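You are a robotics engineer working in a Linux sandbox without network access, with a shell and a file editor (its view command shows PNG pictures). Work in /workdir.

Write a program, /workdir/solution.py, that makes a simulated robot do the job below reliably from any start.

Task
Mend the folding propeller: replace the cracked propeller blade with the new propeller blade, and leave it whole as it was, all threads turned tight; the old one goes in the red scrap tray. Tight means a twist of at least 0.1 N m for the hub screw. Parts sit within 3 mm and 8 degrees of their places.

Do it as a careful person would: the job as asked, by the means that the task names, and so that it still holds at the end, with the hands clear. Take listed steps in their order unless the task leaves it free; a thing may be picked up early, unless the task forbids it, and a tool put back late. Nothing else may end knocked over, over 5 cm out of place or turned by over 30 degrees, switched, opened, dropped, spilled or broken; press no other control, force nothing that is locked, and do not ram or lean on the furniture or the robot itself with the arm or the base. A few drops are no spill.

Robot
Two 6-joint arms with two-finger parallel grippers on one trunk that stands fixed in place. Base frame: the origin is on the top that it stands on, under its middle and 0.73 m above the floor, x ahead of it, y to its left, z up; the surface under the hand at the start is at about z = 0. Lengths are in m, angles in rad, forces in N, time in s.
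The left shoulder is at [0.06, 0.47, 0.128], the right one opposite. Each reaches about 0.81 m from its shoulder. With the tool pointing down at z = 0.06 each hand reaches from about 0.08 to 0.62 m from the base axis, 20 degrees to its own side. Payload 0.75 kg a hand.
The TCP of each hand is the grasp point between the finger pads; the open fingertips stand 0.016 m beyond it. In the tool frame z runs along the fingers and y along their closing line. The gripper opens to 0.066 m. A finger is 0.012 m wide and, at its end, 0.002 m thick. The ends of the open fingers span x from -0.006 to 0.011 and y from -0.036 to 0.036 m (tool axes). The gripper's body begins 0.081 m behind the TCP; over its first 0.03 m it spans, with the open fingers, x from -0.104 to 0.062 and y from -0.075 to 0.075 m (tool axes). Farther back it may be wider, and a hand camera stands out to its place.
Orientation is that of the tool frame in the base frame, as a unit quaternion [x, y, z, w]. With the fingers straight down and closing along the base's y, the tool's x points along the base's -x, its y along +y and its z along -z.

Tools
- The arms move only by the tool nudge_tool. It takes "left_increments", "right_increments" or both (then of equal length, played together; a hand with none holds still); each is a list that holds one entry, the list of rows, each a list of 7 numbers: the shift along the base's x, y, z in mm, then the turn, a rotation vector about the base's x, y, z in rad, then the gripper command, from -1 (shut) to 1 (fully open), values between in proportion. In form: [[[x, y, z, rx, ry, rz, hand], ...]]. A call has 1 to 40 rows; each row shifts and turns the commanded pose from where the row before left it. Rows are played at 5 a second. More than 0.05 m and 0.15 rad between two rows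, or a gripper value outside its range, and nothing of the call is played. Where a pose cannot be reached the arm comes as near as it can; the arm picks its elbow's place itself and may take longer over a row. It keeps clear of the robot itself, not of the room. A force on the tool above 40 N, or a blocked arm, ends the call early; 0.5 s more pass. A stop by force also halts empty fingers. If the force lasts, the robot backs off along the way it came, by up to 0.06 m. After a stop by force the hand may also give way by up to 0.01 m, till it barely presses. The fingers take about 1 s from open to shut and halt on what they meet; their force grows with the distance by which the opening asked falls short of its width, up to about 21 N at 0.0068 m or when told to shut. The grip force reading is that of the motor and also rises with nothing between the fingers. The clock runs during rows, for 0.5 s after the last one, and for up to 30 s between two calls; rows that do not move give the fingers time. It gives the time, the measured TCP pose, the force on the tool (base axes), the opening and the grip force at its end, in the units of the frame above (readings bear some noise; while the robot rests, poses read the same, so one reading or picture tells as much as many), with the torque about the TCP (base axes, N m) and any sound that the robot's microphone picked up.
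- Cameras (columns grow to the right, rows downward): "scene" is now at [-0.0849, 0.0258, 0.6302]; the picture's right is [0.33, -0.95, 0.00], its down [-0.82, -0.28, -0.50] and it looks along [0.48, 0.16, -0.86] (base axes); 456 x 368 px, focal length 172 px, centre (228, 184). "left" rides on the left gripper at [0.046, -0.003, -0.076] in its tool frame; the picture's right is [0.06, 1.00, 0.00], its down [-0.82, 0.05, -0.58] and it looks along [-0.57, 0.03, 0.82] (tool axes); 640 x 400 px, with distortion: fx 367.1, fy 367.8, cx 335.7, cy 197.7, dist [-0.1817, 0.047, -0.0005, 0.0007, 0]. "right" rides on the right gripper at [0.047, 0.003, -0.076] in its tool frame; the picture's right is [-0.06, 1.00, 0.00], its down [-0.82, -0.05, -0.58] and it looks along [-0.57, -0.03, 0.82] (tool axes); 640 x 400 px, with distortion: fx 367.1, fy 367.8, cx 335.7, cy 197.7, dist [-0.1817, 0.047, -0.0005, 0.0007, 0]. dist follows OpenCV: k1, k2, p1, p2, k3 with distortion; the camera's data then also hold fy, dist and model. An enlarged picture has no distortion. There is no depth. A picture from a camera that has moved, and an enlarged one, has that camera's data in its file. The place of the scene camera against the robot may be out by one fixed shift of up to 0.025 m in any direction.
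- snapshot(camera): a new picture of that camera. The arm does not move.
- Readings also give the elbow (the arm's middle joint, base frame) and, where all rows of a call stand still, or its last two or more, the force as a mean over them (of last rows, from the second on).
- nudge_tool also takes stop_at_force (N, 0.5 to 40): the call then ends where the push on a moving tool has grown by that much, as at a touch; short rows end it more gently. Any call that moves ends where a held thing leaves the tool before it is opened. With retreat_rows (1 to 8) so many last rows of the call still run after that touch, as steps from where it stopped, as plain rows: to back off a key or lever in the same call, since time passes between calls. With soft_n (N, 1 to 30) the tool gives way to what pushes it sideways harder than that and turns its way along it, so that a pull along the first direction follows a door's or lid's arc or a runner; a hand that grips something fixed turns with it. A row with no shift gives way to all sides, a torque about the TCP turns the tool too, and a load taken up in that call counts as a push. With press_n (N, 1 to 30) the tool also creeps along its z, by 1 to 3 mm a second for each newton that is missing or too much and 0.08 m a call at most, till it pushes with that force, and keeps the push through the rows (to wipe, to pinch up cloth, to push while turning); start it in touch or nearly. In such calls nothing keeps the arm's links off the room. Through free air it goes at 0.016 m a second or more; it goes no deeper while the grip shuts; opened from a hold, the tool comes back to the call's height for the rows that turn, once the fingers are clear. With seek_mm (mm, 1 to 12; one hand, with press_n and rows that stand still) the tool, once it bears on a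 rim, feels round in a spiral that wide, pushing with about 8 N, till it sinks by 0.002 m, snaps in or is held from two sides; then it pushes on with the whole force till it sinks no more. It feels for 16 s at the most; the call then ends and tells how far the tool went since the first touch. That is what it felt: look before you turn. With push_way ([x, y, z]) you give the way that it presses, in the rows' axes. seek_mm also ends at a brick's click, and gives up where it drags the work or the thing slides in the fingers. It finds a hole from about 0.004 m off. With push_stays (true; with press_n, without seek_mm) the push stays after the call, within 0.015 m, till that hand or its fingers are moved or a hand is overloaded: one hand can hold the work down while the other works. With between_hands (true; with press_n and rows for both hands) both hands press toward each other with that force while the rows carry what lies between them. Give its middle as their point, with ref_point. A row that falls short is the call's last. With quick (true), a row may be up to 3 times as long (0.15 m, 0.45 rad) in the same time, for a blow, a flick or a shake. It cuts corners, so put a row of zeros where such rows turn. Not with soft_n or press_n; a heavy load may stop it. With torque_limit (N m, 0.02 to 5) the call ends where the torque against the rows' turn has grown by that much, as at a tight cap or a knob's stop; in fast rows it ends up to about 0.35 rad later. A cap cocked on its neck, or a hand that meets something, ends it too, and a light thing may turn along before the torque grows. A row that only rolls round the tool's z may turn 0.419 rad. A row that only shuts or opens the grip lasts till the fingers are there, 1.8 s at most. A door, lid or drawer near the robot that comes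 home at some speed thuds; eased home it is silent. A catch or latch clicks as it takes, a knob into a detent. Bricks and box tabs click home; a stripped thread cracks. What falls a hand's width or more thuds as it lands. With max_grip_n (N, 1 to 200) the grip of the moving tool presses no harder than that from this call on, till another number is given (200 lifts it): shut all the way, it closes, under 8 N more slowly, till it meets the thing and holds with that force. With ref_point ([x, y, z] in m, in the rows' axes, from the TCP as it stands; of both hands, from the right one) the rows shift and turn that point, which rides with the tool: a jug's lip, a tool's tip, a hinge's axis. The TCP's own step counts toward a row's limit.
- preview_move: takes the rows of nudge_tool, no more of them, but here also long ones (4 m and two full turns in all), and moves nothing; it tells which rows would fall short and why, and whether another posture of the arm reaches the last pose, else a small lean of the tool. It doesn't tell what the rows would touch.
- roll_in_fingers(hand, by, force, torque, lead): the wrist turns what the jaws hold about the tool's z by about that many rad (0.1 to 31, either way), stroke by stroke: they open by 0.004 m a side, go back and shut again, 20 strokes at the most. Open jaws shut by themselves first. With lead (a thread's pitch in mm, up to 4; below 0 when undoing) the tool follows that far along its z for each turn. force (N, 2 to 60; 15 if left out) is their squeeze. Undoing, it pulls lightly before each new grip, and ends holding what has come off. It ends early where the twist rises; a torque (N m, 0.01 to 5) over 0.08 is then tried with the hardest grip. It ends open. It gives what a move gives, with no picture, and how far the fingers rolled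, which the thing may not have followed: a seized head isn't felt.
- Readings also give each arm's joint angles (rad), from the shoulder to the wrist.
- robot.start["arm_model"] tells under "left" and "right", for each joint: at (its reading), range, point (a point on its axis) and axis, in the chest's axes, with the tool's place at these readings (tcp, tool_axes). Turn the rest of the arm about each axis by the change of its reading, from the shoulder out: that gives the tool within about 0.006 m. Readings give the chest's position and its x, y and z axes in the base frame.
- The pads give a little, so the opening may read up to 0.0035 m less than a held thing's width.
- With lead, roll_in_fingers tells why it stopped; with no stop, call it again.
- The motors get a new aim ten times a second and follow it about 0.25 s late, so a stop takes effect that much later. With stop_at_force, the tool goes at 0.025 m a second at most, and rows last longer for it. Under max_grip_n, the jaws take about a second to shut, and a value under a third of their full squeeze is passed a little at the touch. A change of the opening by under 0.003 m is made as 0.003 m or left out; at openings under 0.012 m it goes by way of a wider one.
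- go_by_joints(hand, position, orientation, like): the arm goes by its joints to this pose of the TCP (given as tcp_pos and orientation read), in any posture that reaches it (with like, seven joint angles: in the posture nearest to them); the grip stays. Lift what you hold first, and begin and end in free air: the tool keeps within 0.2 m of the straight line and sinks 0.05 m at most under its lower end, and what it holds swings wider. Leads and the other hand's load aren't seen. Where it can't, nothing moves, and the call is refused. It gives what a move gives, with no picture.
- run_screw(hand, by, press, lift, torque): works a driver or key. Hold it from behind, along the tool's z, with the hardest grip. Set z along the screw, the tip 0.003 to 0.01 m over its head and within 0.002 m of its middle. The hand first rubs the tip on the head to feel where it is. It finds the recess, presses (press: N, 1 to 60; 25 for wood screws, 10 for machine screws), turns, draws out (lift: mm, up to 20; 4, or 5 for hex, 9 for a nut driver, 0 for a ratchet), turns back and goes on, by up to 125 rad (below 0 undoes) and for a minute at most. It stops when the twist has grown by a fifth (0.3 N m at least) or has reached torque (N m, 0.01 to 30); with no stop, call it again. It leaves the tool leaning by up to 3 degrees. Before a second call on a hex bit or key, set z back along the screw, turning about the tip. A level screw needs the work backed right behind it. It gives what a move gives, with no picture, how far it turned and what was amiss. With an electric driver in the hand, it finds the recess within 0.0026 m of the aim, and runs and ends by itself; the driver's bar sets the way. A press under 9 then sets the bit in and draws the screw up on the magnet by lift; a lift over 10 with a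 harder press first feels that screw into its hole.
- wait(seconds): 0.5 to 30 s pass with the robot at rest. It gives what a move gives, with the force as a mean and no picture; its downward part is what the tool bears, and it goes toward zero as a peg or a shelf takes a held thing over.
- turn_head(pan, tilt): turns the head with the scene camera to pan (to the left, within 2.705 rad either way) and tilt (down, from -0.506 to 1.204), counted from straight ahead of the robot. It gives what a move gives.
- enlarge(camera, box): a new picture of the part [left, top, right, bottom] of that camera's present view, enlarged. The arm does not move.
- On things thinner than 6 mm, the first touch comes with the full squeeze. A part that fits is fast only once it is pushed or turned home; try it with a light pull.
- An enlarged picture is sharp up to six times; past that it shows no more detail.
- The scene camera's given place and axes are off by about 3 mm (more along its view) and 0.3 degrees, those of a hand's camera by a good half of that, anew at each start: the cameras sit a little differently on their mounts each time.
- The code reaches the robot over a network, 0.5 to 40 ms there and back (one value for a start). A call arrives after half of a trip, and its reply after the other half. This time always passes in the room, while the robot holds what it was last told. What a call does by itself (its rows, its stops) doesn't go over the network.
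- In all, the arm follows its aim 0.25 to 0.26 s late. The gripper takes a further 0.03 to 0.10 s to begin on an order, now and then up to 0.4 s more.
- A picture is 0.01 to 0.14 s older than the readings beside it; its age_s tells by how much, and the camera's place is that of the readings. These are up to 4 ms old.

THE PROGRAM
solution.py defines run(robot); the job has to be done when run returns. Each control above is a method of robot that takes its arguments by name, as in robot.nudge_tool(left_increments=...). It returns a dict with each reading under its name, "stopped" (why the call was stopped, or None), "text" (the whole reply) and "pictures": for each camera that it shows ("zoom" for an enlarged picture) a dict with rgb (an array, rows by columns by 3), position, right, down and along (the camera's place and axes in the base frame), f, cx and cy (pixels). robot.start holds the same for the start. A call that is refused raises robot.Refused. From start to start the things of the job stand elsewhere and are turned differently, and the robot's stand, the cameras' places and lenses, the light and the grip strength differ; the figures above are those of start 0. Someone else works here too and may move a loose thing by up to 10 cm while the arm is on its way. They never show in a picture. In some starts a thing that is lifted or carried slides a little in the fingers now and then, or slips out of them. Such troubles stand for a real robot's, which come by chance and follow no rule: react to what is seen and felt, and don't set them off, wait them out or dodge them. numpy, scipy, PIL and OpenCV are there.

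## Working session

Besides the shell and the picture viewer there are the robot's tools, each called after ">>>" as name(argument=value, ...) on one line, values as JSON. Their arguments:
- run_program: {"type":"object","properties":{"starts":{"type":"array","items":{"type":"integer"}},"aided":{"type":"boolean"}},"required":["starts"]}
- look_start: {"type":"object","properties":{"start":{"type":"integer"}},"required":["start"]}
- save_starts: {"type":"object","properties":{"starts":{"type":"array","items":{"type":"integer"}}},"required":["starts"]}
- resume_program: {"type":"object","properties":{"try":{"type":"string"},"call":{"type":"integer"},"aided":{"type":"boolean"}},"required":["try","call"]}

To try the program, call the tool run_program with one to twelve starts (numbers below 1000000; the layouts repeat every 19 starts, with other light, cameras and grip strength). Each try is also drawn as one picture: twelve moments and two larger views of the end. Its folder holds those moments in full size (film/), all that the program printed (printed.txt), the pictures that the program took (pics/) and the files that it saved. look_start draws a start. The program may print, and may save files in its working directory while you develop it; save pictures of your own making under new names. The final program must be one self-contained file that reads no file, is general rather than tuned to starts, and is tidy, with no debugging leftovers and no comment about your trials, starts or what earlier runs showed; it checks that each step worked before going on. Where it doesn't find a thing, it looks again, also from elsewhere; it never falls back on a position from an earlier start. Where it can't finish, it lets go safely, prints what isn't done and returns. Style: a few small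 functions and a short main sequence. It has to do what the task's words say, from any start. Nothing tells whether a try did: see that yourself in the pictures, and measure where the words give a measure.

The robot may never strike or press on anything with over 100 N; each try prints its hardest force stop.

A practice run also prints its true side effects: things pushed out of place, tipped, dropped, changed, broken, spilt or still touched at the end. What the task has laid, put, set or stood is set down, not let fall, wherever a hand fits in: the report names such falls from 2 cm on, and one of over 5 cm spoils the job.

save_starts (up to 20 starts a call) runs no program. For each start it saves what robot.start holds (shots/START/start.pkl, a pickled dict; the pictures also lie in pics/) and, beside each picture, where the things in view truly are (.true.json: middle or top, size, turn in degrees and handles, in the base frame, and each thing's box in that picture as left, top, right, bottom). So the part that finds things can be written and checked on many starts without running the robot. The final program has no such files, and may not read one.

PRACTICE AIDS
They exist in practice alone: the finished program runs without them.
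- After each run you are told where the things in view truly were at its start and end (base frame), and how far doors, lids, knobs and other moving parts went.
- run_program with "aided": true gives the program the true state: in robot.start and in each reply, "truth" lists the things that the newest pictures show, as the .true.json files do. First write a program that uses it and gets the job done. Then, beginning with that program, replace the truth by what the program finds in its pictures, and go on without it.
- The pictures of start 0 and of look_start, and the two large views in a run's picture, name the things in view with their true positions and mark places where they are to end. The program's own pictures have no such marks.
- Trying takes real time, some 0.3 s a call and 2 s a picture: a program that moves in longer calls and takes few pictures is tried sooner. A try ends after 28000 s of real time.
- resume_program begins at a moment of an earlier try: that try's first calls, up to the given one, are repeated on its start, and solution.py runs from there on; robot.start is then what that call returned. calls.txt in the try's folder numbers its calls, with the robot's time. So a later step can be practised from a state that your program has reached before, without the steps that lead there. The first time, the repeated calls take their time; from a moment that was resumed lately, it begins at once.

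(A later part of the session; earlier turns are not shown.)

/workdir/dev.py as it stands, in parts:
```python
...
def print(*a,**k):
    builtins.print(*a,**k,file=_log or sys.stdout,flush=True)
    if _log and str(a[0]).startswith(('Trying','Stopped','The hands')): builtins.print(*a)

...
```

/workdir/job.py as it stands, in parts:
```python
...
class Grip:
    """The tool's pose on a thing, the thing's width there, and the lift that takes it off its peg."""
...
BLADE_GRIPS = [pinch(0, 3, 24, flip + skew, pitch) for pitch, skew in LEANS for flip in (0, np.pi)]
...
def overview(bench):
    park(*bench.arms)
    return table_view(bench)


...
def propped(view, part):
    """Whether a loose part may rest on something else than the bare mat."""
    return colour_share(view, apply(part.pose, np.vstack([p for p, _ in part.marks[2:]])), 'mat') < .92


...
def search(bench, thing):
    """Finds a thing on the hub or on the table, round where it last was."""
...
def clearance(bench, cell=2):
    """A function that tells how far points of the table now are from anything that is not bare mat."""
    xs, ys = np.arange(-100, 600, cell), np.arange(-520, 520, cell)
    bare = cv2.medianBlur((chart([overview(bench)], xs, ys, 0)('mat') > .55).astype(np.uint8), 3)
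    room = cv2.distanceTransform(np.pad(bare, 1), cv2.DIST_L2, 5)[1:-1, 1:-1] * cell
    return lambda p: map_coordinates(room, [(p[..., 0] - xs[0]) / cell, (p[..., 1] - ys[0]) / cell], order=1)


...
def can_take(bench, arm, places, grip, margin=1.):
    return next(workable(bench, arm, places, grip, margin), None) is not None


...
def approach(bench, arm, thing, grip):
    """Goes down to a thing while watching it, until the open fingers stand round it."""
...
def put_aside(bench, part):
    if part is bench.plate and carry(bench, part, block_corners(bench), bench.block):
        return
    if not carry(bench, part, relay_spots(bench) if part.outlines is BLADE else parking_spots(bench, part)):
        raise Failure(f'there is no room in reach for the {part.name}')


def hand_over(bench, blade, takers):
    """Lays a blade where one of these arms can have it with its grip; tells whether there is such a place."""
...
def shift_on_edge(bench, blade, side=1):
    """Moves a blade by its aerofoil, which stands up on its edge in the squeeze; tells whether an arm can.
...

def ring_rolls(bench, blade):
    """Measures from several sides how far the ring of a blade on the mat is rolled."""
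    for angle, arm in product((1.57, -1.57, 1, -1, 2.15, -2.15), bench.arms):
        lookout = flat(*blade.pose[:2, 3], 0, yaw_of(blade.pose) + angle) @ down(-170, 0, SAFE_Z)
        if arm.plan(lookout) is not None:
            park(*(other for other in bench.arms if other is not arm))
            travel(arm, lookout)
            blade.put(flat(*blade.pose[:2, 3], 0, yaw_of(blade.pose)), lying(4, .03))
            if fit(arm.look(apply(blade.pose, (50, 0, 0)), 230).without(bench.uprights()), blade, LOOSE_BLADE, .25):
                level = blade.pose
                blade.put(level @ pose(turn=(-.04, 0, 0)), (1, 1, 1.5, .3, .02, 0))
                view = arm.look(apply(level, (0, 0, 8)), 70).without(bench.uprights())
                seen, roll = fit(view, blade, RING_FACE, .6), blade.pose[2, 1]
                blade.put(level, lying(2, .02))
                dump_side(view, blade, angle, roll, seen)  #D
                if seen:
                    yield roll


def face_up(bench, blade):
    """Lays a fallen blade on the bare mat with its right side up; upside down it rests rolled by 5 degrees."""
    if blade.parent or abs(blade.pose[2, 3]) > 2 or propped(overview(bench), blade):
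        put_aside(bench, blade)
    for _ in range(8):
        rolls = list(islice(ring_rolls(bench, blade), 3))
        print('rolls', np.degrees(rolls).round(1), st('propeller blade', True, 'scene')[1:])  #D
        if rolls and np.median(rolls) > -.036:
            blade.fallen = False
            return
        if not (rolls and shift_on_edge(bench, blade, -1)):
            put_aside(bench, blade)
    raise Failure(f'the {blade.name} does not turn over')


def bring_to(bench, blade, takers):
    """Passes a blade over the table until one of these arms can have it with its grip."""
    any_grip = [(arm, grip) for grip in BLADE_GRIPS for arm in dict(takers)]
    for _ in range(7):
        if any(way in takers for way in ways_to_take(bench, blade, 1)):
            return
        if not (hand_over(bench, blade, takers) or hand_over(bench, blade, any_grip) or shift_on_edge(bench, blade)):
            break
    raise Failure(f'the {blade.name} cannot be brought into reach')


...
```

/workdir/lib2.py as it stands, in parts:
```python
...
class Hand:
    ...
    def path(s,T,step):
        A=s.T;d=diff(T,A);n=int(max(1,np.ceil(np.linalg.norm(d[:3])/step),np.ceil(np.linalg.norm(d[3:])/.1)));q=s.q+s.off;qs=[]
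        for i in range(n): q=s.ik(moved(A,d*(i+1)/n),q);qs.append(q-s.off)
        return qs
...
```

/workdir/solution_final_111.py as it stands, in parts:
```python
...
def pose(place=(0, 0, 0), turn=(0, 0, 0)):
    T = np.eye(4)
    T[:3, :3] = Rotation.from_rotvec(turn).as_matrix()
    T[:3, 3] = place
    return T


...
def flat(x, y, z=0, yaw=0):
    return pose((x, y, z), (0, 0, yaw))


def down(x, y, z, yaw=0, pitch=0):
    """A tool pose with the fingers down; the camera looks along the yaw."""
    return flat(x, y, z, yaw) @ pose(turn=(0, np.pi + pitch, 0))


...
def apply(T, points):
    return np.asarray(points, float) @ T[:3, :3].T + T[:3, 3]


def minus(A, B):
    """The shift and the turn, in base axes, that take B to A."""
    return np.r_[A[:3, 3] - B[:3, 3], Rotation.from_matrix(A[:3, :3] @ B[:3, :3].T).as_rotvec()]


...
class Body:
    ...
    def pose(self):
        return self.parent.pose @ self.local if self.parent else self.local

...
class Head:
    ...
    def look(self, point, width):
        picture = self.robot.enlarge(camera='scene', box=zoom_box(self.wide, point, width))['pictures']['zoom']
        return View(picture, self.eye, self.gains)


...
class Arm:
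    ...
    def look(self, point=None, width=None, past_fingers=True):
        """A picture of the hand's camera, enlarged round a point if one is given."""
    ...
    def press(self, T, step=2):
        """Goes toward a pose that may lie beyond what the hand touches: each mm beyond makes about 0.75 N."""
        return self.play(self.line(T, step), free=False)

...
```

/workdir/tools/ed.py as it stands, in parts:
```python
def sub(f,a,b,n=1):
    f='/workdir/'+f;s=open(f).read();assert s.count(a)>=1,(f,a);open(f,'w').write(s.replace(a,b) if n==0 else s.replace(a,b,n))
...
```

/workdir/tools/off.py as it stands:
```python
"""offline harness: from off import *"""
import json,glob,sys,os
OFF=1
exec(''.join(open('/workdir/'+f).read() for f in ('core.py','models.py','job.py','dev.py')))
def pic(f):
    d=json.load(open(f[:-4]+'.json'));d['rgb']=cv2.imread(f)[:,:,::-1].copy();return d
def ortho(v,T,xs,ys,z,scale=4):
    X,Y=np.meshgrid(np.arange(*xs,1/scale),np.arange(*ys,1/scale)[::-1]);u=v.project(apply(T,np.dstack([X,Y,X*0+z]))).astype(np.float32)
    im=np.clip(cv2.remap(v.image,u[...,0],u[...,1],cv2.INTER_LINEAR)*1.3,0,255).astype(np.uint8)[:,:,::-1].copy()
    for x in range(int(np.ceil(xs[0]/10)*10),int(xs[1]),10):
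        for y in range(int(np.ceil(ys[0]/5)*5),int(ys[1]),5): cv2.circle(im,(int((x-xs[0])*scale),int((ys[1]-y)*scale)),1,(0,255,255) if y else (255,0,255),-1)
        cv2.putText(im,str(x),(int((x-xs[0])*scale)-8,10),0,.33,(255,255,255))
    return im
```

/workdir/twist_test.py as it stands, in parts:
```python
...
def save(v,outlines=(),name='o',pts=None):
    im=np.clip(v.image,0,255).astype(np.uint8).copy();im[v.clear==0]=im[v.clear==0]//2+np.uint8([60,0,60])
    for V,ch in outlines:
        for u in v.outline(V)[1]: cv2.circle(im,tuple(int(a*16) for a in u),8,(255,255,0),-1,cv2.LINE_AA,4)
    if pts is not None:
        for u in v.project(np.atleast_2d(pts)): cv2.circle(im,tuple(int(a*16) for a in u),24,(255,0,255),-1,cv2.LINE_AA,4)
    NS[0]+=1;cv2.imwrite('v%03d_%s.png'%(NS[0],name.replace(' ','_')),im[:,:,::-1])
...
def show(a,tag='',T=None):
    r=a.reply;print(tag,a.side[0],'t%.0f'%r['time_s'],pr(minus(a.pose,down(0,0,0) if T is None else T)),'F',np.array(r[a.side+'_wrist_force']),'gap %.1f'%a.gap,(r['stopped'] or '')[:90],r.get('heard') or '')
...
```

View /workdir/chk/m.png

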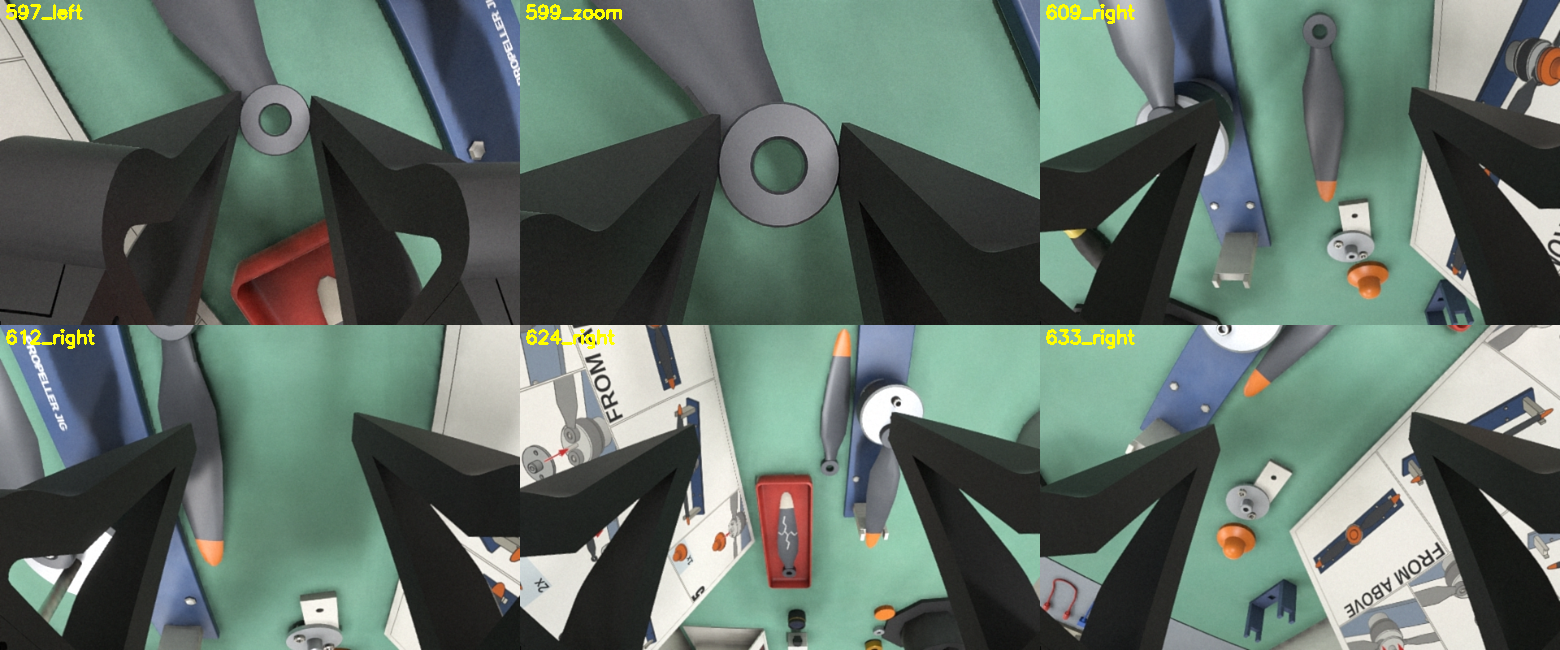

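```bash
cd /workdir && cat tools/ed.py && python - <<'E'
import sys;sys.path.insert(0,'tools')
from ed import *
sub('job.py','''def ring_rolls(bench, blade):''','''def hooks(heading):
    """The shut fingers with one corner in a blade's ring, the hand leaning toward the heading."""
    return [Grip(down(0, 0, 4, heading + np.pi * (pitch < 0), pitch) @ pose((6 * np.sign(pitch), 0, -16)), -12)
            for pitch in (.4, -.4, .25, -.25)]


def drag_clear(bench, blade):
    """Drags a blade by its ring away from what leaves no room for a grip; tells whether an arm can."""
    headings = np.radians(np.r_[-180:180:30])
    shifts = np.array([flat(45 * np.cos(heading), 45 * np.sin(heading)) for heading in headings])
    room = clearance(bench)((blade.pose @ shifts)[:, :3, 3])
    for i in np.argsort(-room)[:np.sum(room > 18)]:
        for hook, arm in product(hooks(headings[i]), bench.arms):
            if all(can_take(bench, arm, place[None], hook) for place in (blade.pose, blade.pose @ shifts[i])):
                print('drag', arm.side, np.degrees(headings[i]), room.round(), pr(minus(hook.pose, down(0, 0, 0))), st('blade', True, 'scene'))  #D
                approach(bench, arm, blade, hook)
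                show(arm, 'hook', blade.pose @ hook.pose); save(arm.look(apply(blade.pose, (0, 0, 10)), 60, False), name='hook')  #D
                arm.press(blade.pose @ shifts[i] @ hook.pose, 3)
                show(arm, 'dragged', blade.pose @ shifts[i] @ hook.pose); save(arm.look(None, None, False), name='dragged')  #D
                search(bench, blade)
                return True
    return False


def ring_rolls(bench, blade):''')
sub('job.py','''        if not (hand_over(bench, blade, takers) or hand_over(bench, blade, any_grip) or shift_on_edge(bench, blade)):
''','''        if not (hand_over(bench, blade, takers) or hand_over(bench, blade, any_grip)
                or shift_on_edge(bench, blade) or drag_clear(bench, blade)):
''')
sub('job.py','''or propped(overview(bench), blade):
        put_aside(bench, blade)
    for _ in range(8):''','''or propped(overview(bench), blade):
        bring_to(bench, blade, list(product(bench.arms, BLADE_GRIPS)))
        put_aside(bench, blade)
    for _ in range(8):''')
s=open('job.py').read()
s=s.replace("    headings = np.radians(np.r_[-180:180:30])\n","    ways = np.radians(np.r_[-180:180:30])\n").replace("flat(45 * np.cos(heading), 45 * np.sin(heading)) for heading in headings]","flat(45 * np.cos(way), 45 * np.sin(way)) for way in ways]").replace("headings[i]","ways[i]")
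open('job.py','w').write(s)
E
wc -c e.py; ./mk; grep -n 'def drag_clear' -A18 job.py; sed -n '/^def persist/,$p' job.py; head -30 tools/plan.py
```

```text
def sub(f,a,b,n=1):
    f='/workdir/'+f;s=open(f).read();assert s.count(a)>=1,(f,a);open(f,'w').write(s.replace(a,b) if n==0 else s.replace(a,b,n))
def cut(f,a,b,new):
    f='/workdir/'+f;s=open(f).read();i=s.index(a);j=s.index(b,i) if b else len(s);open(f,'w').write(s[:i]+new+s[j:])
0 e.py
577:def drag_clear(bench, blade):
578-    """Drags a blade by its ring away from what leaves no room for a grip; tells whether an arm can."""
579-    ways = np.radians(np.r_[-180:180:30])
580-    shifts = np.array([flat(45 * np.cos(way), 45 * np.sin(way)) for way in ways])
581-    room = clearance(bench)((blade.pose @ shifts)[:, :3, 3])
582-    for i in np.argsort(-room)[:np.sum(room > 18)]:
583-        for hook, arm in product(hooks(ways[i]), bench.arms):
584-            if all(can_take(bench, arm, place[None], hook) for place in (blade.pose, blade.pose @ shifts[i])):
585-                print('drag', arm.side, np.degrees(ways[i]), room.round(), pr(minus(hook.pose, down(0, 0, 0))), st('blade', True, 'scene'))  #D
586-                approach(bench, arm, blade, hook)
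587-                show(arm, 'hook', blade.pose @ hook.pose); save(arm.look(apply(blade.pose, (0, 0, 10)), 60, False), name='hook')  #D
588-                arm.press(blade.pose @ shifts[i] @ hook.pose, 3)
589-                show(arm, 'dragged', blade.pose @ shifts[i] @ hook.pose); save(arm.look(None, None, False), name='dragged')  #D
590-                search(bench, blade)
591-                return True
592-    return False
593-
594-
595-def ring_rolls(bench, blade):
def persist(bench, step, thing, tries=6):
    for attempt in range(tries):
        try:
            if attempt:
                recover(bench, thing)
            return step(bench, thing)
        except Mishap as mishap:
            print(f'Trying again: {mishap}')
            report(bench)  #D
    raise Failure('it went wrong too often')


def let_go(bench):
    """Puts down whatever is still held and takes the hands clear."""
    try:
        for thing in bench.parts:
            if bench.holder(thing):
                put_aside(bench, thing)
        park(*bench.arms)
    except (Failure, bench.robot.Refused) as failure:
        print(f'The hands could not be cleared: {failure}')


STEPS = [('find the parts', survey, 'jig'),
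         ('take the spinner cap off', remove_cap, 'cap'),
         ('undo the screws and take the hub plate off', remove_plate, 'plate'),
         ('put the cracked blade in the scrap tray', scrap, 'old'),
         ('set the new blade on its pin', fit_blade, 'new'),
         ('put the hub plate back', fit_plate, 'plate'),
         ('turn the screws tight', tighten_screws, 'plate'),
         ('push the spinner cap on', fit_cap, 'cap')]


def run(robot):
    robot = Spy(robot)  #D
    bench, todo = Bench(robot), list(STEPS)
    try:
        while todo:
            _, step, part = todo[0]
            stage(bench, step.__name__)  #D
            persist(bench, step, getattr(bench, part))
            todo.pop(0)
    except (Failure, robot.Refused) as failure:
        print(f'Stopped, as {failure}. Not done: ' + '; '.join(name for name, _, _ in todo))
    let_go(bench)
    stage(bench, 'end')  #D
from off import *
import time,off,multiprocessing as mp
L=pickle.load(open('/workdir/layouts.pkl','rb'));G=off.__dict__;P=builtins.print;out=[];G['print']=lambda *a:None
G['Grip']=type('Grip',(),{'__new__':lambda c,*a:object.__new__(c)}) ;b=restore(None,'101_start100/end.pkl')
b.new.grip=b.old.grip=None;relink(b);b.screws=[Screw(-18),Screw(18)]
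for t in (b.jig,b.tray,b.cap,b.plate,b.old,b.new): t.found=True;t.fallen=False
for a in b.arms: a.limits[4,0]=STRAIGHT_WRIST
b.parts=[b.cap,b.plate,b.old,b.new]
def edge(bench,blade,side=1):
    spots, uprights = relay_spots(bench,40), bench.obstacles()
    for grip, arm in product(EDGE_GRIPS, bench.arms):
        near = arm.may_reach(spots @ grip.pose) & can_take(bench, arm, blade.pose[None], grip)
        for spot in spots[near]:
            path=tipping(spot, grip, side)
            if arm.plan(*path, margin=2) is not None and not any(hand_hits(T, uprights) for T in path):
                out.append('EDGE%s%d'%(arm.side[0],EDGE_GRIPS.index(grip)));sd(bench,blade,spot);return True
G['shift_on_edge']=edge
def seg(p,c,yaw,l,w):
    d=p[...,:2]-np.array(c);c_,s_=np.cos(yaw),np.sin(yaw);u=d[...,0]*c_+d[...,1]*s_;v=-d[...,0]*s_+d[...,1]*c_
    return np.hypot(np.maximum(abs(u)-l/2,0),np.maximum(abs(v)-w/2,0))
def tk(b,arm,t,g,lift=0): out.append('%s%s'%(arm.side[0],BLADE_GRIPS.index(g) if g in BLADE_GRIPS else ''))
G['block_corners']=lambda b:np.zeros((0,4,4))
def sd(b,t,p,s=None): t.parent,t.local=None,p;out.append('(%d %d %d)'%(*p[:2,3],np.degrees(yaw_of(p))))
G.update(take=tk,set_down=sd,search=lambda *a:0,park=lambda *a:0,mount=lambda *a,**k:0,in_tray=lambda b:b.old.pose[2,3]==4)
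def one(k):
    s=k%19;l=L[s];rng=np.random.default_rng(k)
    for a in (b.left,b.right): a.error[:]=0;a.error[:6]=rng.normal(size=6)*[.02,.012,.012,.03,.04,.03]
    t0=time.time();hub=np.array(l.get('hub',(.255,-.05)))*1e3;f=lambda n:(np.array(l[n][:2])*1e3,np.radians(l[n][2]))
    b.jig.local=flat(*hub);b.tray.parent=None;b.tray.local=flat(*f('tray')[0],0,f('tray')[1]);out.clear()
    b.new.parent=None;b.new.local=flat(*f('new')[0],0,f('new')[1])@pose((-78,0,0))
```

```bash
cd /workdir && ls && md5sum solution*.py && wc -l job.py solution.py && cat mk fin lg && diff job_v10.py job.py
```

```text
chk
core.py
core_v1.py
core_v10.py
core_v3.py
core_v4.py
core_v5.py
core_v6.py
core_v7.py
core_v8.py
core_v9.py
dev.py
drv.py
e.py
e_drop.py
e_drv.py
e_fing.py
e_flip.py
e_full.py
e_plate.py
e_plate2.py
e_tight.py
fin
job.py
job_v1.py
job_v10.py
job_v2.py
job_v3.py
job_v4.py
job_v5.py
job_v6.py
job_v7.py
job_v8.py
job_v9.py
job_v9a.py
layouts.pkl
lg
lib0.py
lib1.py
lib2.py
mk
models.py
models_v10.py
models_v3.py
models_v4.py
models_v5.py
models_v6.py
models_v7.py
models_v8.py
models_v9.py
pics
runs
sc
shots
solution.py
solution_final_111.py
start0
t1.py
t2.py
t3.py
tools
twist_more.py
twist_test.py
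79dfd08609d1b2cb9af02933b984041b  solution.py
ca71cbfc2464e0e328fd1ae606b95c58  solution_final_111.py
   949 job.py
  1764 solution.py
  2713 total
#!/bin/bash
cd /workdir; touch job.py; cat core.py models.py job.py dev.py e.py > solution.py
#!/bin/bash
cd /workdir; cat core.py models.py job.py | grep -v '  #D$' > solution.py
#!/bin/bash
# lg RUN START [pattern]
grep -v '^  fit.*True' /workdir/runs/$1_start$2/log.txt | grep -E "${3:-.}" | tr -s ' ' | cut -c1-${W:-150}
570a571,594
> def hooks(heading):
>     """The shut fingers with one corner in a blade's ring, the hand leaning toward the heading."""
>     return [Grip(down(0, 0, 4, heading + np.pi * (pitch < 0), pitch) @ pose((6 * np.sign(pitch), 0, -16)), -12)
>             for pitch in (.4, -.4, .25, -.25)]
> 
> 
> def drag_clear(bench, blade):
>     """Drags a blade by its ring away from what leaves no room for a grip; tells whether an arm can."""
>     ways = np.radians(np.r_[-180:180:30])
>     shifts = np.array([flat(45 * np.cos(way), 45 * np.sin(way)) for way in ways])
>     room = clearance(bench)((blade.pose @ shifts)[:, :3, 3])
>     for i in np.argsort(-room)[:np.sum(room > 18)]:
>         for hook, arm in product(hooks(ways[i]), bench.arms):
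>             if all(can_take(bench, arm, place[None], hook) for place in (blade.pose, blade.pose @ shifts[i])):
>                 print('drag', arm.side, np.degrees(ways[i]), room.round(), pr(minus(hook.pose, down(0, 0, 0))), st('blade', True, 'scene'))  #D
>                 approach(bench, arm, blade, hook)
>                 show(arm, 'hook', blade.pose @ hook.pose); save(arm.look(apply(blade.pose, (0, 0, 10)), 60, False), name='hook')  #D
>                 arm.press(blade.pose @ shifts[i] @ hook.pose, 3)
>                 show(arm, 'dragged', blade.pose @ shifts[i] @ hook.pose); save(arm.look(None, None, False), name='dragged')  #D
>                 search(bench, blade)
>                 return True
>     return False
> 
> 
592a617
>         bring_to(bench, blade, list(product(bench.arms, BLADE_GRIPS)))
611c636,637
<         if not (hand_over(bench, blade, takers) or hand_over(bench, blade, any_grip) or shift_on_edge(bench, blade)):
---
>         if not (hand_over(bench, blade, takers) or hand_over(bench, blade, any_grip)
>                 or shift_on_edge(bench, blade) or drag_clear(bench, blade)):
```

>>> run_program(starts=[161])

```text
start 161: the program ran to its end; ended at 1534 s after 1231 calls; force stops 0; side effects: none; picture: runs/119_start161/film.png
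truly, at the start (base frame, m): propeller blade middle [0.255, 0.046, 0.067], turned 90.0 degrees; propeller blade middle [0.164, 0.031, 0.005], turned -69.0 degrees; hub plate middle [0.255, -0.05, 0.08], turned -90.0 degrees; spinner cap middle [0.255, -0.05, 0.094], turned -90.0 degrees; cracked propeller blade middle [0.255, -0.146, 0.067], turned -90.0 degrees; scrap top [0.37, 0.17, 0.004], turned -90.0 degrees; red scrap tray middle [0.37, 0.17, 0.011], turned -90.0 degrees; propeller leaflet middle [0.531, -0.024, 0.133], turned -87.0 degrees; screw block middle [0.382, -0.201, 0.004], turned -83.0 degrees; cross screwdriver middle [0.037, -0.174, 0.015], turned 102.0 degrees; camera lens middle [0.36, 0.405, 0.015], turned -90.0 degrees; lens cap middle [0.175, 0.405, 0.006], turned -90.0 degrees
truly, at the end (base frame, m): propeller blade middle [0.255, 0.046, 0.067], turned 90.0 degrees; propeller blade middle [0.254, -0.146, 0.067], turned -91.0 degrees; hub plate middle [0.255, -0.049, 0.08], turned -89.0 degrees; spinner cap middle [0.255, -0.05, 0.094], turned -90.0 degrees; cracked propeller blade middle [0.37, 0.173, 0.009], turned -90.0 degrees; scrap top [0.37, 0.17, 0.004], turned -90.0 degrees; camera lens middle [0.36, 0.405, 0.015], turned -90.0 degrees; lens cap middle [0.175, 0.405, 0.006], turned -90.0 degrees; screw block middle [0.382, -0.201, 0.004], turned -83.0 degrees; survey camera middle [0.36, 0.515, 0.022], turned -90.0 degrees; red scrap tray middle [0.37, 0.17, 0.011], turned -90.0 degrees; large silver thumb nut middle [0.175, 0.48, 0.007], turned -90.0 degrees; gimbal yoke middle [0.52, -0.38, 0.033], turned -92.0 degrees; pan motor middle [0.175, 0.555, 0.01], turned -90.0 degrees; cross screwdriver middle [0.037, -0.174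, 0.015], turned 102.0 degrees; propeller leaflet middle [0.531, -0.024, 0.133], turned -87.0 degrees
Trying again: the new blade has left the fingers
```

```bash
cd /workdir && ls runs/119_start161 | head -80 && W=200 ./lg 119 161 | tail -120
```

```text
calls.txt
d001.pkl
d007.pkl
d013.pkl
d019.pkl
d025.pkl
d031.pkl
d037.pkl
d043.pkl
d049.pkl
d055.pkl
d061.pkl
d067.pkl
d073.pkl
d079.pkl
d085.pkl
d091.pkl
d103.pkl
d109.pkl
d115.pkl
d121.pkl
d127.pkl
d133.pkl
d139.pkl
d145.pkl
d151.pkl
d157.pkl
d163.pkl
d169.pkl
d175.pkl
d181.pkl
d187.pkl
d193.pkl
end.pkl
film
film.png
fit_blade.pkl
fit_cap.pkl
fit_plate.pkl
log.txt
pics
printed.txt
remove_cap.pkl
remove_plate.pkl
s096.pkl
s097.pkl
s098.pkl
scrap.pkl
solution.py
survey.pkl
tighten_screws.pkl
v001_fingers.png
v002_fingers.png
v003_fingers.png
v004_fingers.png
v005_fingers.png
v006_fingers.png
v007_locate.png
v008_propeller_jig.png
v009_locate.png
v010_scrap_tray.png
v011_locate.png
v012_new_blade.png
v013_propeller_jig.png
v014_propeller_jig.png
v015_propeller_jig.png
v016_propeller_jig.png
v017_propeller_jig.png
v018_spinner_cap.png
v019_spinner_cap.png
v020_spinner_cap.png
v021_spinner_cap.png
v022_propeller_jig.png
v023_hub_plate.png
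v024_hub_plate.png
v025_propeller_jig.png
v026_hub_plate.png
v027_hub_plate.png
v028_screw_block.png
v029_screw_block.png
left [-0.2 0.6 -0. -0. -0. 0.2] [2.0, 5.0, 0.2] []
===== tighten_screws 922.7
 agree hub plate [1. 1. 1. 1. 1. 1.]
 agree hub plate [1. 1. 1. 1. 1. 1.]
 s -18 1 out 5.82 h 0 sh 1.04 P0 [-0.4 -1. -1.2] y-0.1 w0.21 x0.5 L0.84 F-1
 s -18 1 out 5.66 h 0 sh 0.92 P0 [-0.6 -0.2 0.1] y-0.5 w0.19 x-0.4 L0.85 F-2
 s -18 1 out 5.49 h 0 sh 0.97 P0 [-0.6 0.1 0.5] y-0.1 w0.25 x-0.1 L0.84 F-2
 s -18 1 out 5.31 h 0 sh 1.03 P0 [-0.3 0.5 0.7] y-0.6 w0.21 x-0.0 L0.84 F-1
 s -18 1 out 5.14 h 0 sh 0.93 P0 [0.2 0.6 1.4] y-0.5 w0.18 x0.3 L0.84 F-2
 s -18 1 out 4.97 h 0 sh 0.99 P0 [-0.5 0.5 -0.4] y-0.0 w0.21 x0.6 L0.85 F-3
 s -18 1 out 4.80 h 0 sh 0.97 P0 [0.7 0.7 0.1] y-0.7 w0.21 x-0.0 L0.84 F0
 s -18 1 out 4.63 h 0 sh 0.96 P0 [ 0. 0.3 -1.2] y-0.1 w0.17 x0.2 L0.85 F-5
 s -18 1 out 4.46 h 0 sh 0.99 P0 [-0.3 0.7 -0.5] y-0.4 w0.23 x0.7 L0.84 F0
 s -18 1 out 4.28 h 0 sh 1.01 P0 [0. 0.9 0.6] y-0.1 w0.23 x0.1 L0.84 F-2
 s -18 1 out 4.11 h 0 sh 0.99 P0 [0.3 0.6 0.8] y-0.1 w0.19 x0.2 L0.85 F0
 s -18 1 out 3.94 h 0 sh 0.97 P0 [-0.3 0.5 0.9] y-0.4 w0.20 x-0.4 L0.84 F-2
 s -18 1 out 3.77 h 0 sh 0.98 P0 [0.2 0.3 1.1] y-0.0 w0.23 x-0.1 L0.83 F0
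 s -18 1 out 3.60 h 0 sh 0.99 P0 [-0.4 0.6 1.6] y-0.4 w0.19 x-0.0 L0.86 F-2
 s -18 1 out 3.43 h 0 sh 0.95 P0 [-0.5 0.4 -0.6] y-0.4 w0.19 x-0.9 L0.86 F-2
 s -18 1 out 3.26 h 0 sh 0.98 P0 [-0.3 0.7 -0.4] y-0.5 w0.25 x-0.3 L0.85 F-3
 s -18 1 out 3.08 h 0 sh 0.99 P0 [-0.7 0.5 0.3] y-0.3 w0.19 x-0.1 L0.84 F-1
 s -18 1 out 2.92 h 0 sh 0.92 P0 [0.1 1.5 0.8] y-0.6 w0.20 x0.3 L0.84 F-2
 s -18 1 out 2.75 h 0 sh 1.00 P0 [ 0.4 -0.5 0. ] y-0.0 w0.22 x-0.3 L0.84 F-2
 s -18 1 out 2.58 h 0 sh 0.98 P0 [0.2 0.5 0.2] y-0.5 w0.19 x-0.5 L0.84 F-3
 s -18 1 out 2.42 h 0 sh 0.90 P0 [-0.3 -0.2 0.3] y-0.0 w0.19 x-0.0 L0.85 F-2
 s -18 1 out 2.25 h 0 sh 0.98 P0 [0. 0.7 0.3] y-0.6 w0.22 x-0.7 L0.84 F-0
 s -18 1 out 2.07 h 0 sh 0.99 P0 [ 0.1 0.8 -0.6] y-0.6 w0.18 x-0.7 L0.83 F-3
 s -18 1 out 1.91 h 0 sh 0.95 P0 [-0.3 -0.1 -0.6] y-0.6 w0.18 x-0.0 L0.84 F1
 s -18 1 out 1.73 h 0 sh 0.99 P0 [-0. 0.2 0.3] y-0.5 w0.22 x0.1 L0.83 F1
 s -18 1 out 1.56 h 0 sh 0.98 P0 [ 0.6 -0.2 0.3] y-0.4 w0.21 x-0.7 L0.85 F1
 s -18 1 out 1.39 h 0 sh 0.98 P0 [-0. 0.4 -0.3] y-1.1 w0.16 x-0.7 L0.84 F-3
 s -18 1 out 1.21 h 0 sh 1.00 P0 [ 0.3 -0.8 -0.3] y-0.0 w0.22 x-0.5 L0.85 F-2
 s -18 1 out 1.03 h 0 sh 1.04 P0 [-0.6 -0.1 -0.3] y-0.5 w0.22 x-0.9 L0.83 F-3
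 s -18 1 out 0.86 h 0 sh 0.99 P0 [-0.2 0. -0.3] y-0.6 w0.17 x-0.1 L0.85 F2
 s -18 1 out 0.69 h 0 sh 0.97 P0 [-0. 0.3 0.3] y-0.6 w0.19 x-0.3 L0.83 F-1
 s -18 1 out 0.51 h 0 sh 1.01 P0 [-0.1 -0.2 0.3] y-0.1 w0.23 x-0.5 L0.83 F-2
 s -18 1 out 0.33 h 0 sh 1.04 P0 [ 0.1 -0.2 0.6] y-0.1 w0.18 x-0.1 L0.84 F-2
 s -18 1 out 0.17 h 0 sh 0.92 P3 [0.9 0.7 0.6] [-0.1 2.1 0.6] gap 9.5 9.5 y-0.5 w0.20 x-0.5 L0.86 F-0
 s -18 1 out 0.00 h 0 sh 0.96 P3 [0.2 0.3 0.4] [-1.1 1.1 -0.2] gap 9.7 9.7 y-0.5 w0.24 x-0.5 L0.85 F1
 s -18 1 out -0.07 h 0 sh 0.41 P3 [-0.6 -0.3 0. ] [-0.9 1.6 0.9] gap 9.7 9.7 y-0.0 w0.19 x-0.5 L0.85 F-2
 s -18 1 out -0.17 h 0 sh 0.57 P3 [-0.5 -0.3 0.4] [-0.2 1.9 0.4] gap 9.7 9.7 y-0.5 w0.19 x-0.7 L0.84 F1
 s -18 1 out -0.18 h 0 sh 0.06 P3 [-0.9 -0.6 -0.2] [-0.8 1.9 0.7] gap 9.5 9.7 y-1.0 w0.20 x-0.0 L0.84 F0
 s -18 1 out -0.19 h 0 sh 0.08 P5 [-0.4 0.2 0.4] [-1.4 1.7 0.7] gap 9.5 9.7 y-0.9 w0.20 x-0.0 L0.84 F-2
 s -18 1 out -0.20 h 0 sh 0.06 P7 [0.1 0.1 0.4] [-1.2 1.8 0.2] gap 9.7 9.5 y-0.3 w0.22 x-0.6 L0.84 F1
 s -18 1 out -0.21 h 0 sh 0.06 P7 [0. 0.4 0.1] [0.2 2.3 0.7] gap 9.7 9.5 y-0.6 w0.23 x-0.5 L0.84 F0
 agree hub plate [1. 1. 1. 1. 1. 1.]
 agree hub plate [1. 1. 1. 1. 1. 1.]
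 s 18 1 out 5.86 h 0 sh 1.12 P0 [0.6 0.4 0.4] y0.2 w0.16 x-0.3 L0.70 F-2
 s 18 1 out 5.75 h 0 sh 0.90 P0 [ 0.3 0.9 -0.6] y0.3 w0.18 x-0.0 L0.74 F-2
 s 18 1 out 5.62 h 0 sh 1.09 P0 [ 0.6 -0.3 -0.5] y0.5 w0.15 x0.2 L0.73 F-0
 s 18 1 out 5.51 h 0 sh 0.89 P0 [ 0.7 -0.2 -0.9] y0.2 w0.20 x-0.3 L0.72 F-3
 s 18 1 out 5.37 h 0 sh 1.09 P0 [ 0.2 -0.4 0.1] y0.3 w0.15 x-0.0 L0.71 F-2
 s 18 1 out 5.27 h 0 sh 0.89 P0 [ 0.4 -0.3 0.2] y0.5 w0.20 x-0.1 L0.69 F-1
 s 18 1 out 5.13 h 0 sh 1.07 P0 [ 0.4 -0.5 0.3] y0.3 w0.15 x0.1 L0.73 F-2
 s 18 1 out 5.02 h 0 sh 0.91 P0 [ 0.8 0.5 -0.3] y0.3 w0.21 x-0.1 L0.70 F0
 s 18 1 out 4.89 h 0 sh 1.09 P0 [0.7 0.3 0.2] y0.1 w0.15 x0.1 L0.70 F-1
 s 18 1 out 4.78 h 0 sh 0.91 P0 [ 0.3 -0.3 0.3] y0.3 w0.22 x0.2 L0.70 F-2
 s 18 1 out 4.64 h 0 sh 1.12 P0 [ 0.5 -0.4 0.4] y0.7 w0.13 x0.2 L0.73 F-2
 s 18 1 out 4.53 h 0 sh 0.91 P0 [ 1.2 -0.1 0.5] y0.7 w0.23 x0.3 L0.66 F-2
 s 18 1 out 4.40 h 0 sh 1.01 P0 [-0.1 -0.4 0.6] y0.3 w0.13 x0.1 L0.71 F-2
 s 18 1 out 4.28 h 0 sh 1.00 P0 [ 0.5 -0.3 0.8] y0.3 w0.23 x-0.4 L0.67 F0
 s 18 1 out 4.16 h 0 sh 1.02 P0 [0.5 0. 0.3] y0.3 w0.12 x0.2 L0.71 F-1
 s 18 1 out 4.03 h 0 sh 1.00 P0 [ 0.6 -0.2 0.4] y0.3 w0.19 x0.1 L0.70 F-3
 s 18 1 out 3.90 h 0 sh 1.10 P0 [ 0.5 -0.4 0.5] y0.6 w0.13 x-0.0 L0.70 F-0
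 s 18 1 out 3.79 h 0 sh 0.91 P0 [ 0.3 -0.3 0.1] y0.6 w0.21 x0.2 L0.67 F-1
 s 18 1 out 3.66 h 0 sh 1.07 P0 [1.1 0.4 0.8] y0.2 w0.13 x0.1 L0.71 F-1
 s 18 1 out 3.54 h 0 sh 0.98 P0 [ 0.3 -0.4 0.9] y0.2 w0.23 x0.3 L0.66 F-3
 s 18 1 out 3.41 h 0 sh 1.02 P0 [-0.2 0. 1. ] y0.3 w0.13 x0.1 L0.69 F-3
 s 18 1 out 3.30 h 0 sh 0.92 P0 [-0.1 -0.7 -0.3] y0.6 w0.22 x0.1 L0.64 F2
 s 18 1 out 3.18 h 0 sh 0.99 P0 [ 0.4 -0.1 -0.3] y0.5 w0.13 x0.2 L0.69 F-1
 s 18 1 out 3.05 h 0 sh 1.00 P0 [ 0.3 -0.2 -0.2] y0.3 w0.21 x0.1 L0.65 F-0
 s 18 1 out 2.93 h 0 sh 1.00 P0 [-0.1 -0.7 0.5] y0.6 w0.12 x0.1 L0.70 F-0
 s 18 1 out 2.81 h 0 sh 0.99 P0 [ 0.8 -0.2 0. ] y0.6 w0.21 x0.3 L0.61 F-0
 s 18 1 out 2.69 h 0 sh 0.96 P0 [ 0.4 -0.3 0.1] y0.8 w0.14 x0.3 L0.70 F1
 s 18 1 out 2.57 h 0 sh 0.95 P0 [ 0.7 -0.3 0.2] y0.6 w0.21 x0.6 L0.66 F-3
 s 18 1 out 2.45 h 0 sh 1.01 P0 [ 0.1 -0.3 0.3] y-0.3 w0.15 x-0.1 L0.67 F0
 s 18 1 out 2.32 h 0 sh 1.04 P0 [0.3 0.7 0.3] y0.5 w0.23 x0.1 L0.62 F-3
 s 18 1 out 2.20 h 0 sh 0.98 P0 [-0.4 0.5 0.3] y0.1 w0.14 x0.6 L0.68 F-3
 s 18 1 out 2.08 h 0 sh 1.00 P0 [-1.2 0.1 0.3] y0.6 w0.22 x0.5 L0.63 F-0
 s 18 1 out 1.96 h 0 sh 1.00 P0 [0. 0. 0.9] y0.1 w0.17 x0.5 L0.68 F0
 s 18 1 out 1.83 h 0 sh 1.01 P0 [0.4 0.5 0.9] y0.1 w0.21 x0.2 L0.61 F-2
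 s 18 1 out 1.70 h 0 sh 1.08 P0 [0.8 0.2 0.9] y-0.0 w0.19 x0.3 L0.67 F1
 s 18 1 out 1.58 h 0 sh 1.01 P0 [0.3 0.7 0.9] y-0.0 w0.23 x0.2 L0.59 F1
 s 18 1 out 1.47 h 0 sh 0.89 P0 [-0.8 -0.8 -0.3] y0.6 w0.18 x-0.0 L0.68 F-1
 s 18 1 out 1.34 h 0 sh 1.04 P0 [0.5 0.2 0.2] y0.5 w0.19 x0.1 L0.66 F-1
 s 18 1 out 1.23 h 0 sh 0.88 P0 [0.4 0.1 0.2] y0.6 w0.16 x0.1 L0.68 F-0
 s 18 1 out 1.10 h 0 sh 1.06 P0 [0.6 0.1 0.2] y0.6 w0.18 x0.1 L0.66 F-0
 s 18 1 out 0.98 h 0 sh 0.95 P0 [0.6 0.1 0.2] y0.5 w0.17 x0.1 L0.67 F1
 s 18 1 out 0.85 h 0 sh 1.05 P0 [0.4 0.1 0.2] y0.5 w0.15 x0.2 L0.65 F1
 s 18 1 out 0.75 h 0 sh 0.85 P0 [ 0.8 -0.1 0.2] y0.6 w0.19 x0.2 L0.69 F-1
 s 18 1 out 0.62 h 0 sh 1.04 P0 [ 0.5 -0.2 0.2] y0.3 w0.16 x0.1 L0.67 F-0
 s 18 1 out 0.50 h 0 sh 0.95 P0 [0.3 0.1 0.2] y0.5 w0.20 x0.2 L0.68 F-4
 s 18 1 out 0.38 h 0 sh 1.02 P0 [ 0.1 -0.8 0.7] y0.8 w0.12 x0.6 L0.65 F1
 s 18 1 out 0.26 h 0 sh 0.98 P3 [0.4 1.2 0.4] [ 0.8 -0.4 0.7] gap 9.7 9.7 y0.3 w0.19 x0.1 L0.65 F1
 s 18 1 out 0.11 h 0 sh 1.22 P3 [0.4 1.5 0.4] [1. 0.3 0.4] gap 9.7 9.7 y0.5 w0.20 x0.1 L0.62 F1
 s 18 1 out 0.00 h 0 sh 0.87 P3 [0.2 1.1 0.4] [ 0.6 -0.9 0.7] gap 9.7 9.5 y0.7 w0.16 x0.1 L0.68 F-2
 s 18 1 out -0.11 h 0 sh 0.89 P3 [0.1 1.3 0.4] [0.8 0.2 0.4] gap 9.7 9.5 y0.1 w0.10 x0.5 L0.64 F-2
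 s 18 1 out -0.16 h 0 sh 0.44 P3 [0.3 0.2 0.3] [0.1 0.5 0.5] gap 9.7 9.5 y0.7 w0.19 x0.3 L0.63 F-2
 s 18 1 out -0.16 h 0 sh -0.02 P3 [1. 1.1 0.5] [ 0.8 -0.7 0.5] gap 9.5 9.7 y0.9 w0.19 x0.8 L0.58 F-2
 !! right t1436.6 stopped in row 3 (right hand): the held thing left the tool; the commanded pose is now the measured one 
 agree hub plate [1. 1. 1. 1. 1. 1.]
 agree hub plate [1. 1. 1. 1. 1. 1.]
 s 18 1 out -0.16 h 0 sh -0.01 P5 [ 1.3 1.2 -0. ] [2.4 4.9 1.9] gap 9.5 0.0 y0.3 w0.20 x0.1 L0.65 F1
 s 18 1 out -0.16 h 0 sh 0.05 P7 [0.8 1.3 0.9] [0.5 0.6 0.4] gap 9.7 9.5 y0.5 w0.18 x0.2 L0.69 F-3
 s 18 1 out -0.17 h 0 sh 0.05 P7 [1.1 1.7 0.6] [1. 0.5 0.7] gap 9.7 9.7 y1.1 w0.18 x0.7 L0.66 F1
===== fit_cap 1483.5
 agree spinner cap [1. 1. 1.]
 agree spinner cap [1. 1. 1.]
 agree spinner cap [1. 0.93 1. ]
at r t1498 [-0.2 -0.1 0.1 0.1 -0.1 0.1] F [ 3. 2.1 -1.5] gap 39.0 
shut r t1499 [-0.9 -0.4 -0.4 0. 0.1 0.1] F [ 2.6 1.5 -0.2] gap 25.5 
up r t1502 [-0.4 -0.2 -1.2 -0.1 0.3 0. ] F [ 5.7 3.3 -1.2] gap 25.5 
 agree spinner cap [1. 1. 1.]
in hand spinner cap [-0.4 -0.1 0.5 0. -0.2 0.1] gap 26.8 []
in [-0.2 -0.5 2.7 -0. 0.2 -0.1] [1.0, -0.1, -1.8] []
 !! right t1523.0 snap
seated [ 1.2 0.9 -1.4 1. -0.2 -0. ] [-0.5, -0.2, 14.6] []
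 agree spinner cap [1. 0.95 1. ]
left [ 0.3 -0.1 0.1 -0. -0. -0.1] [0.4, -0.4, -1.6] []
===== end 1533.7
```

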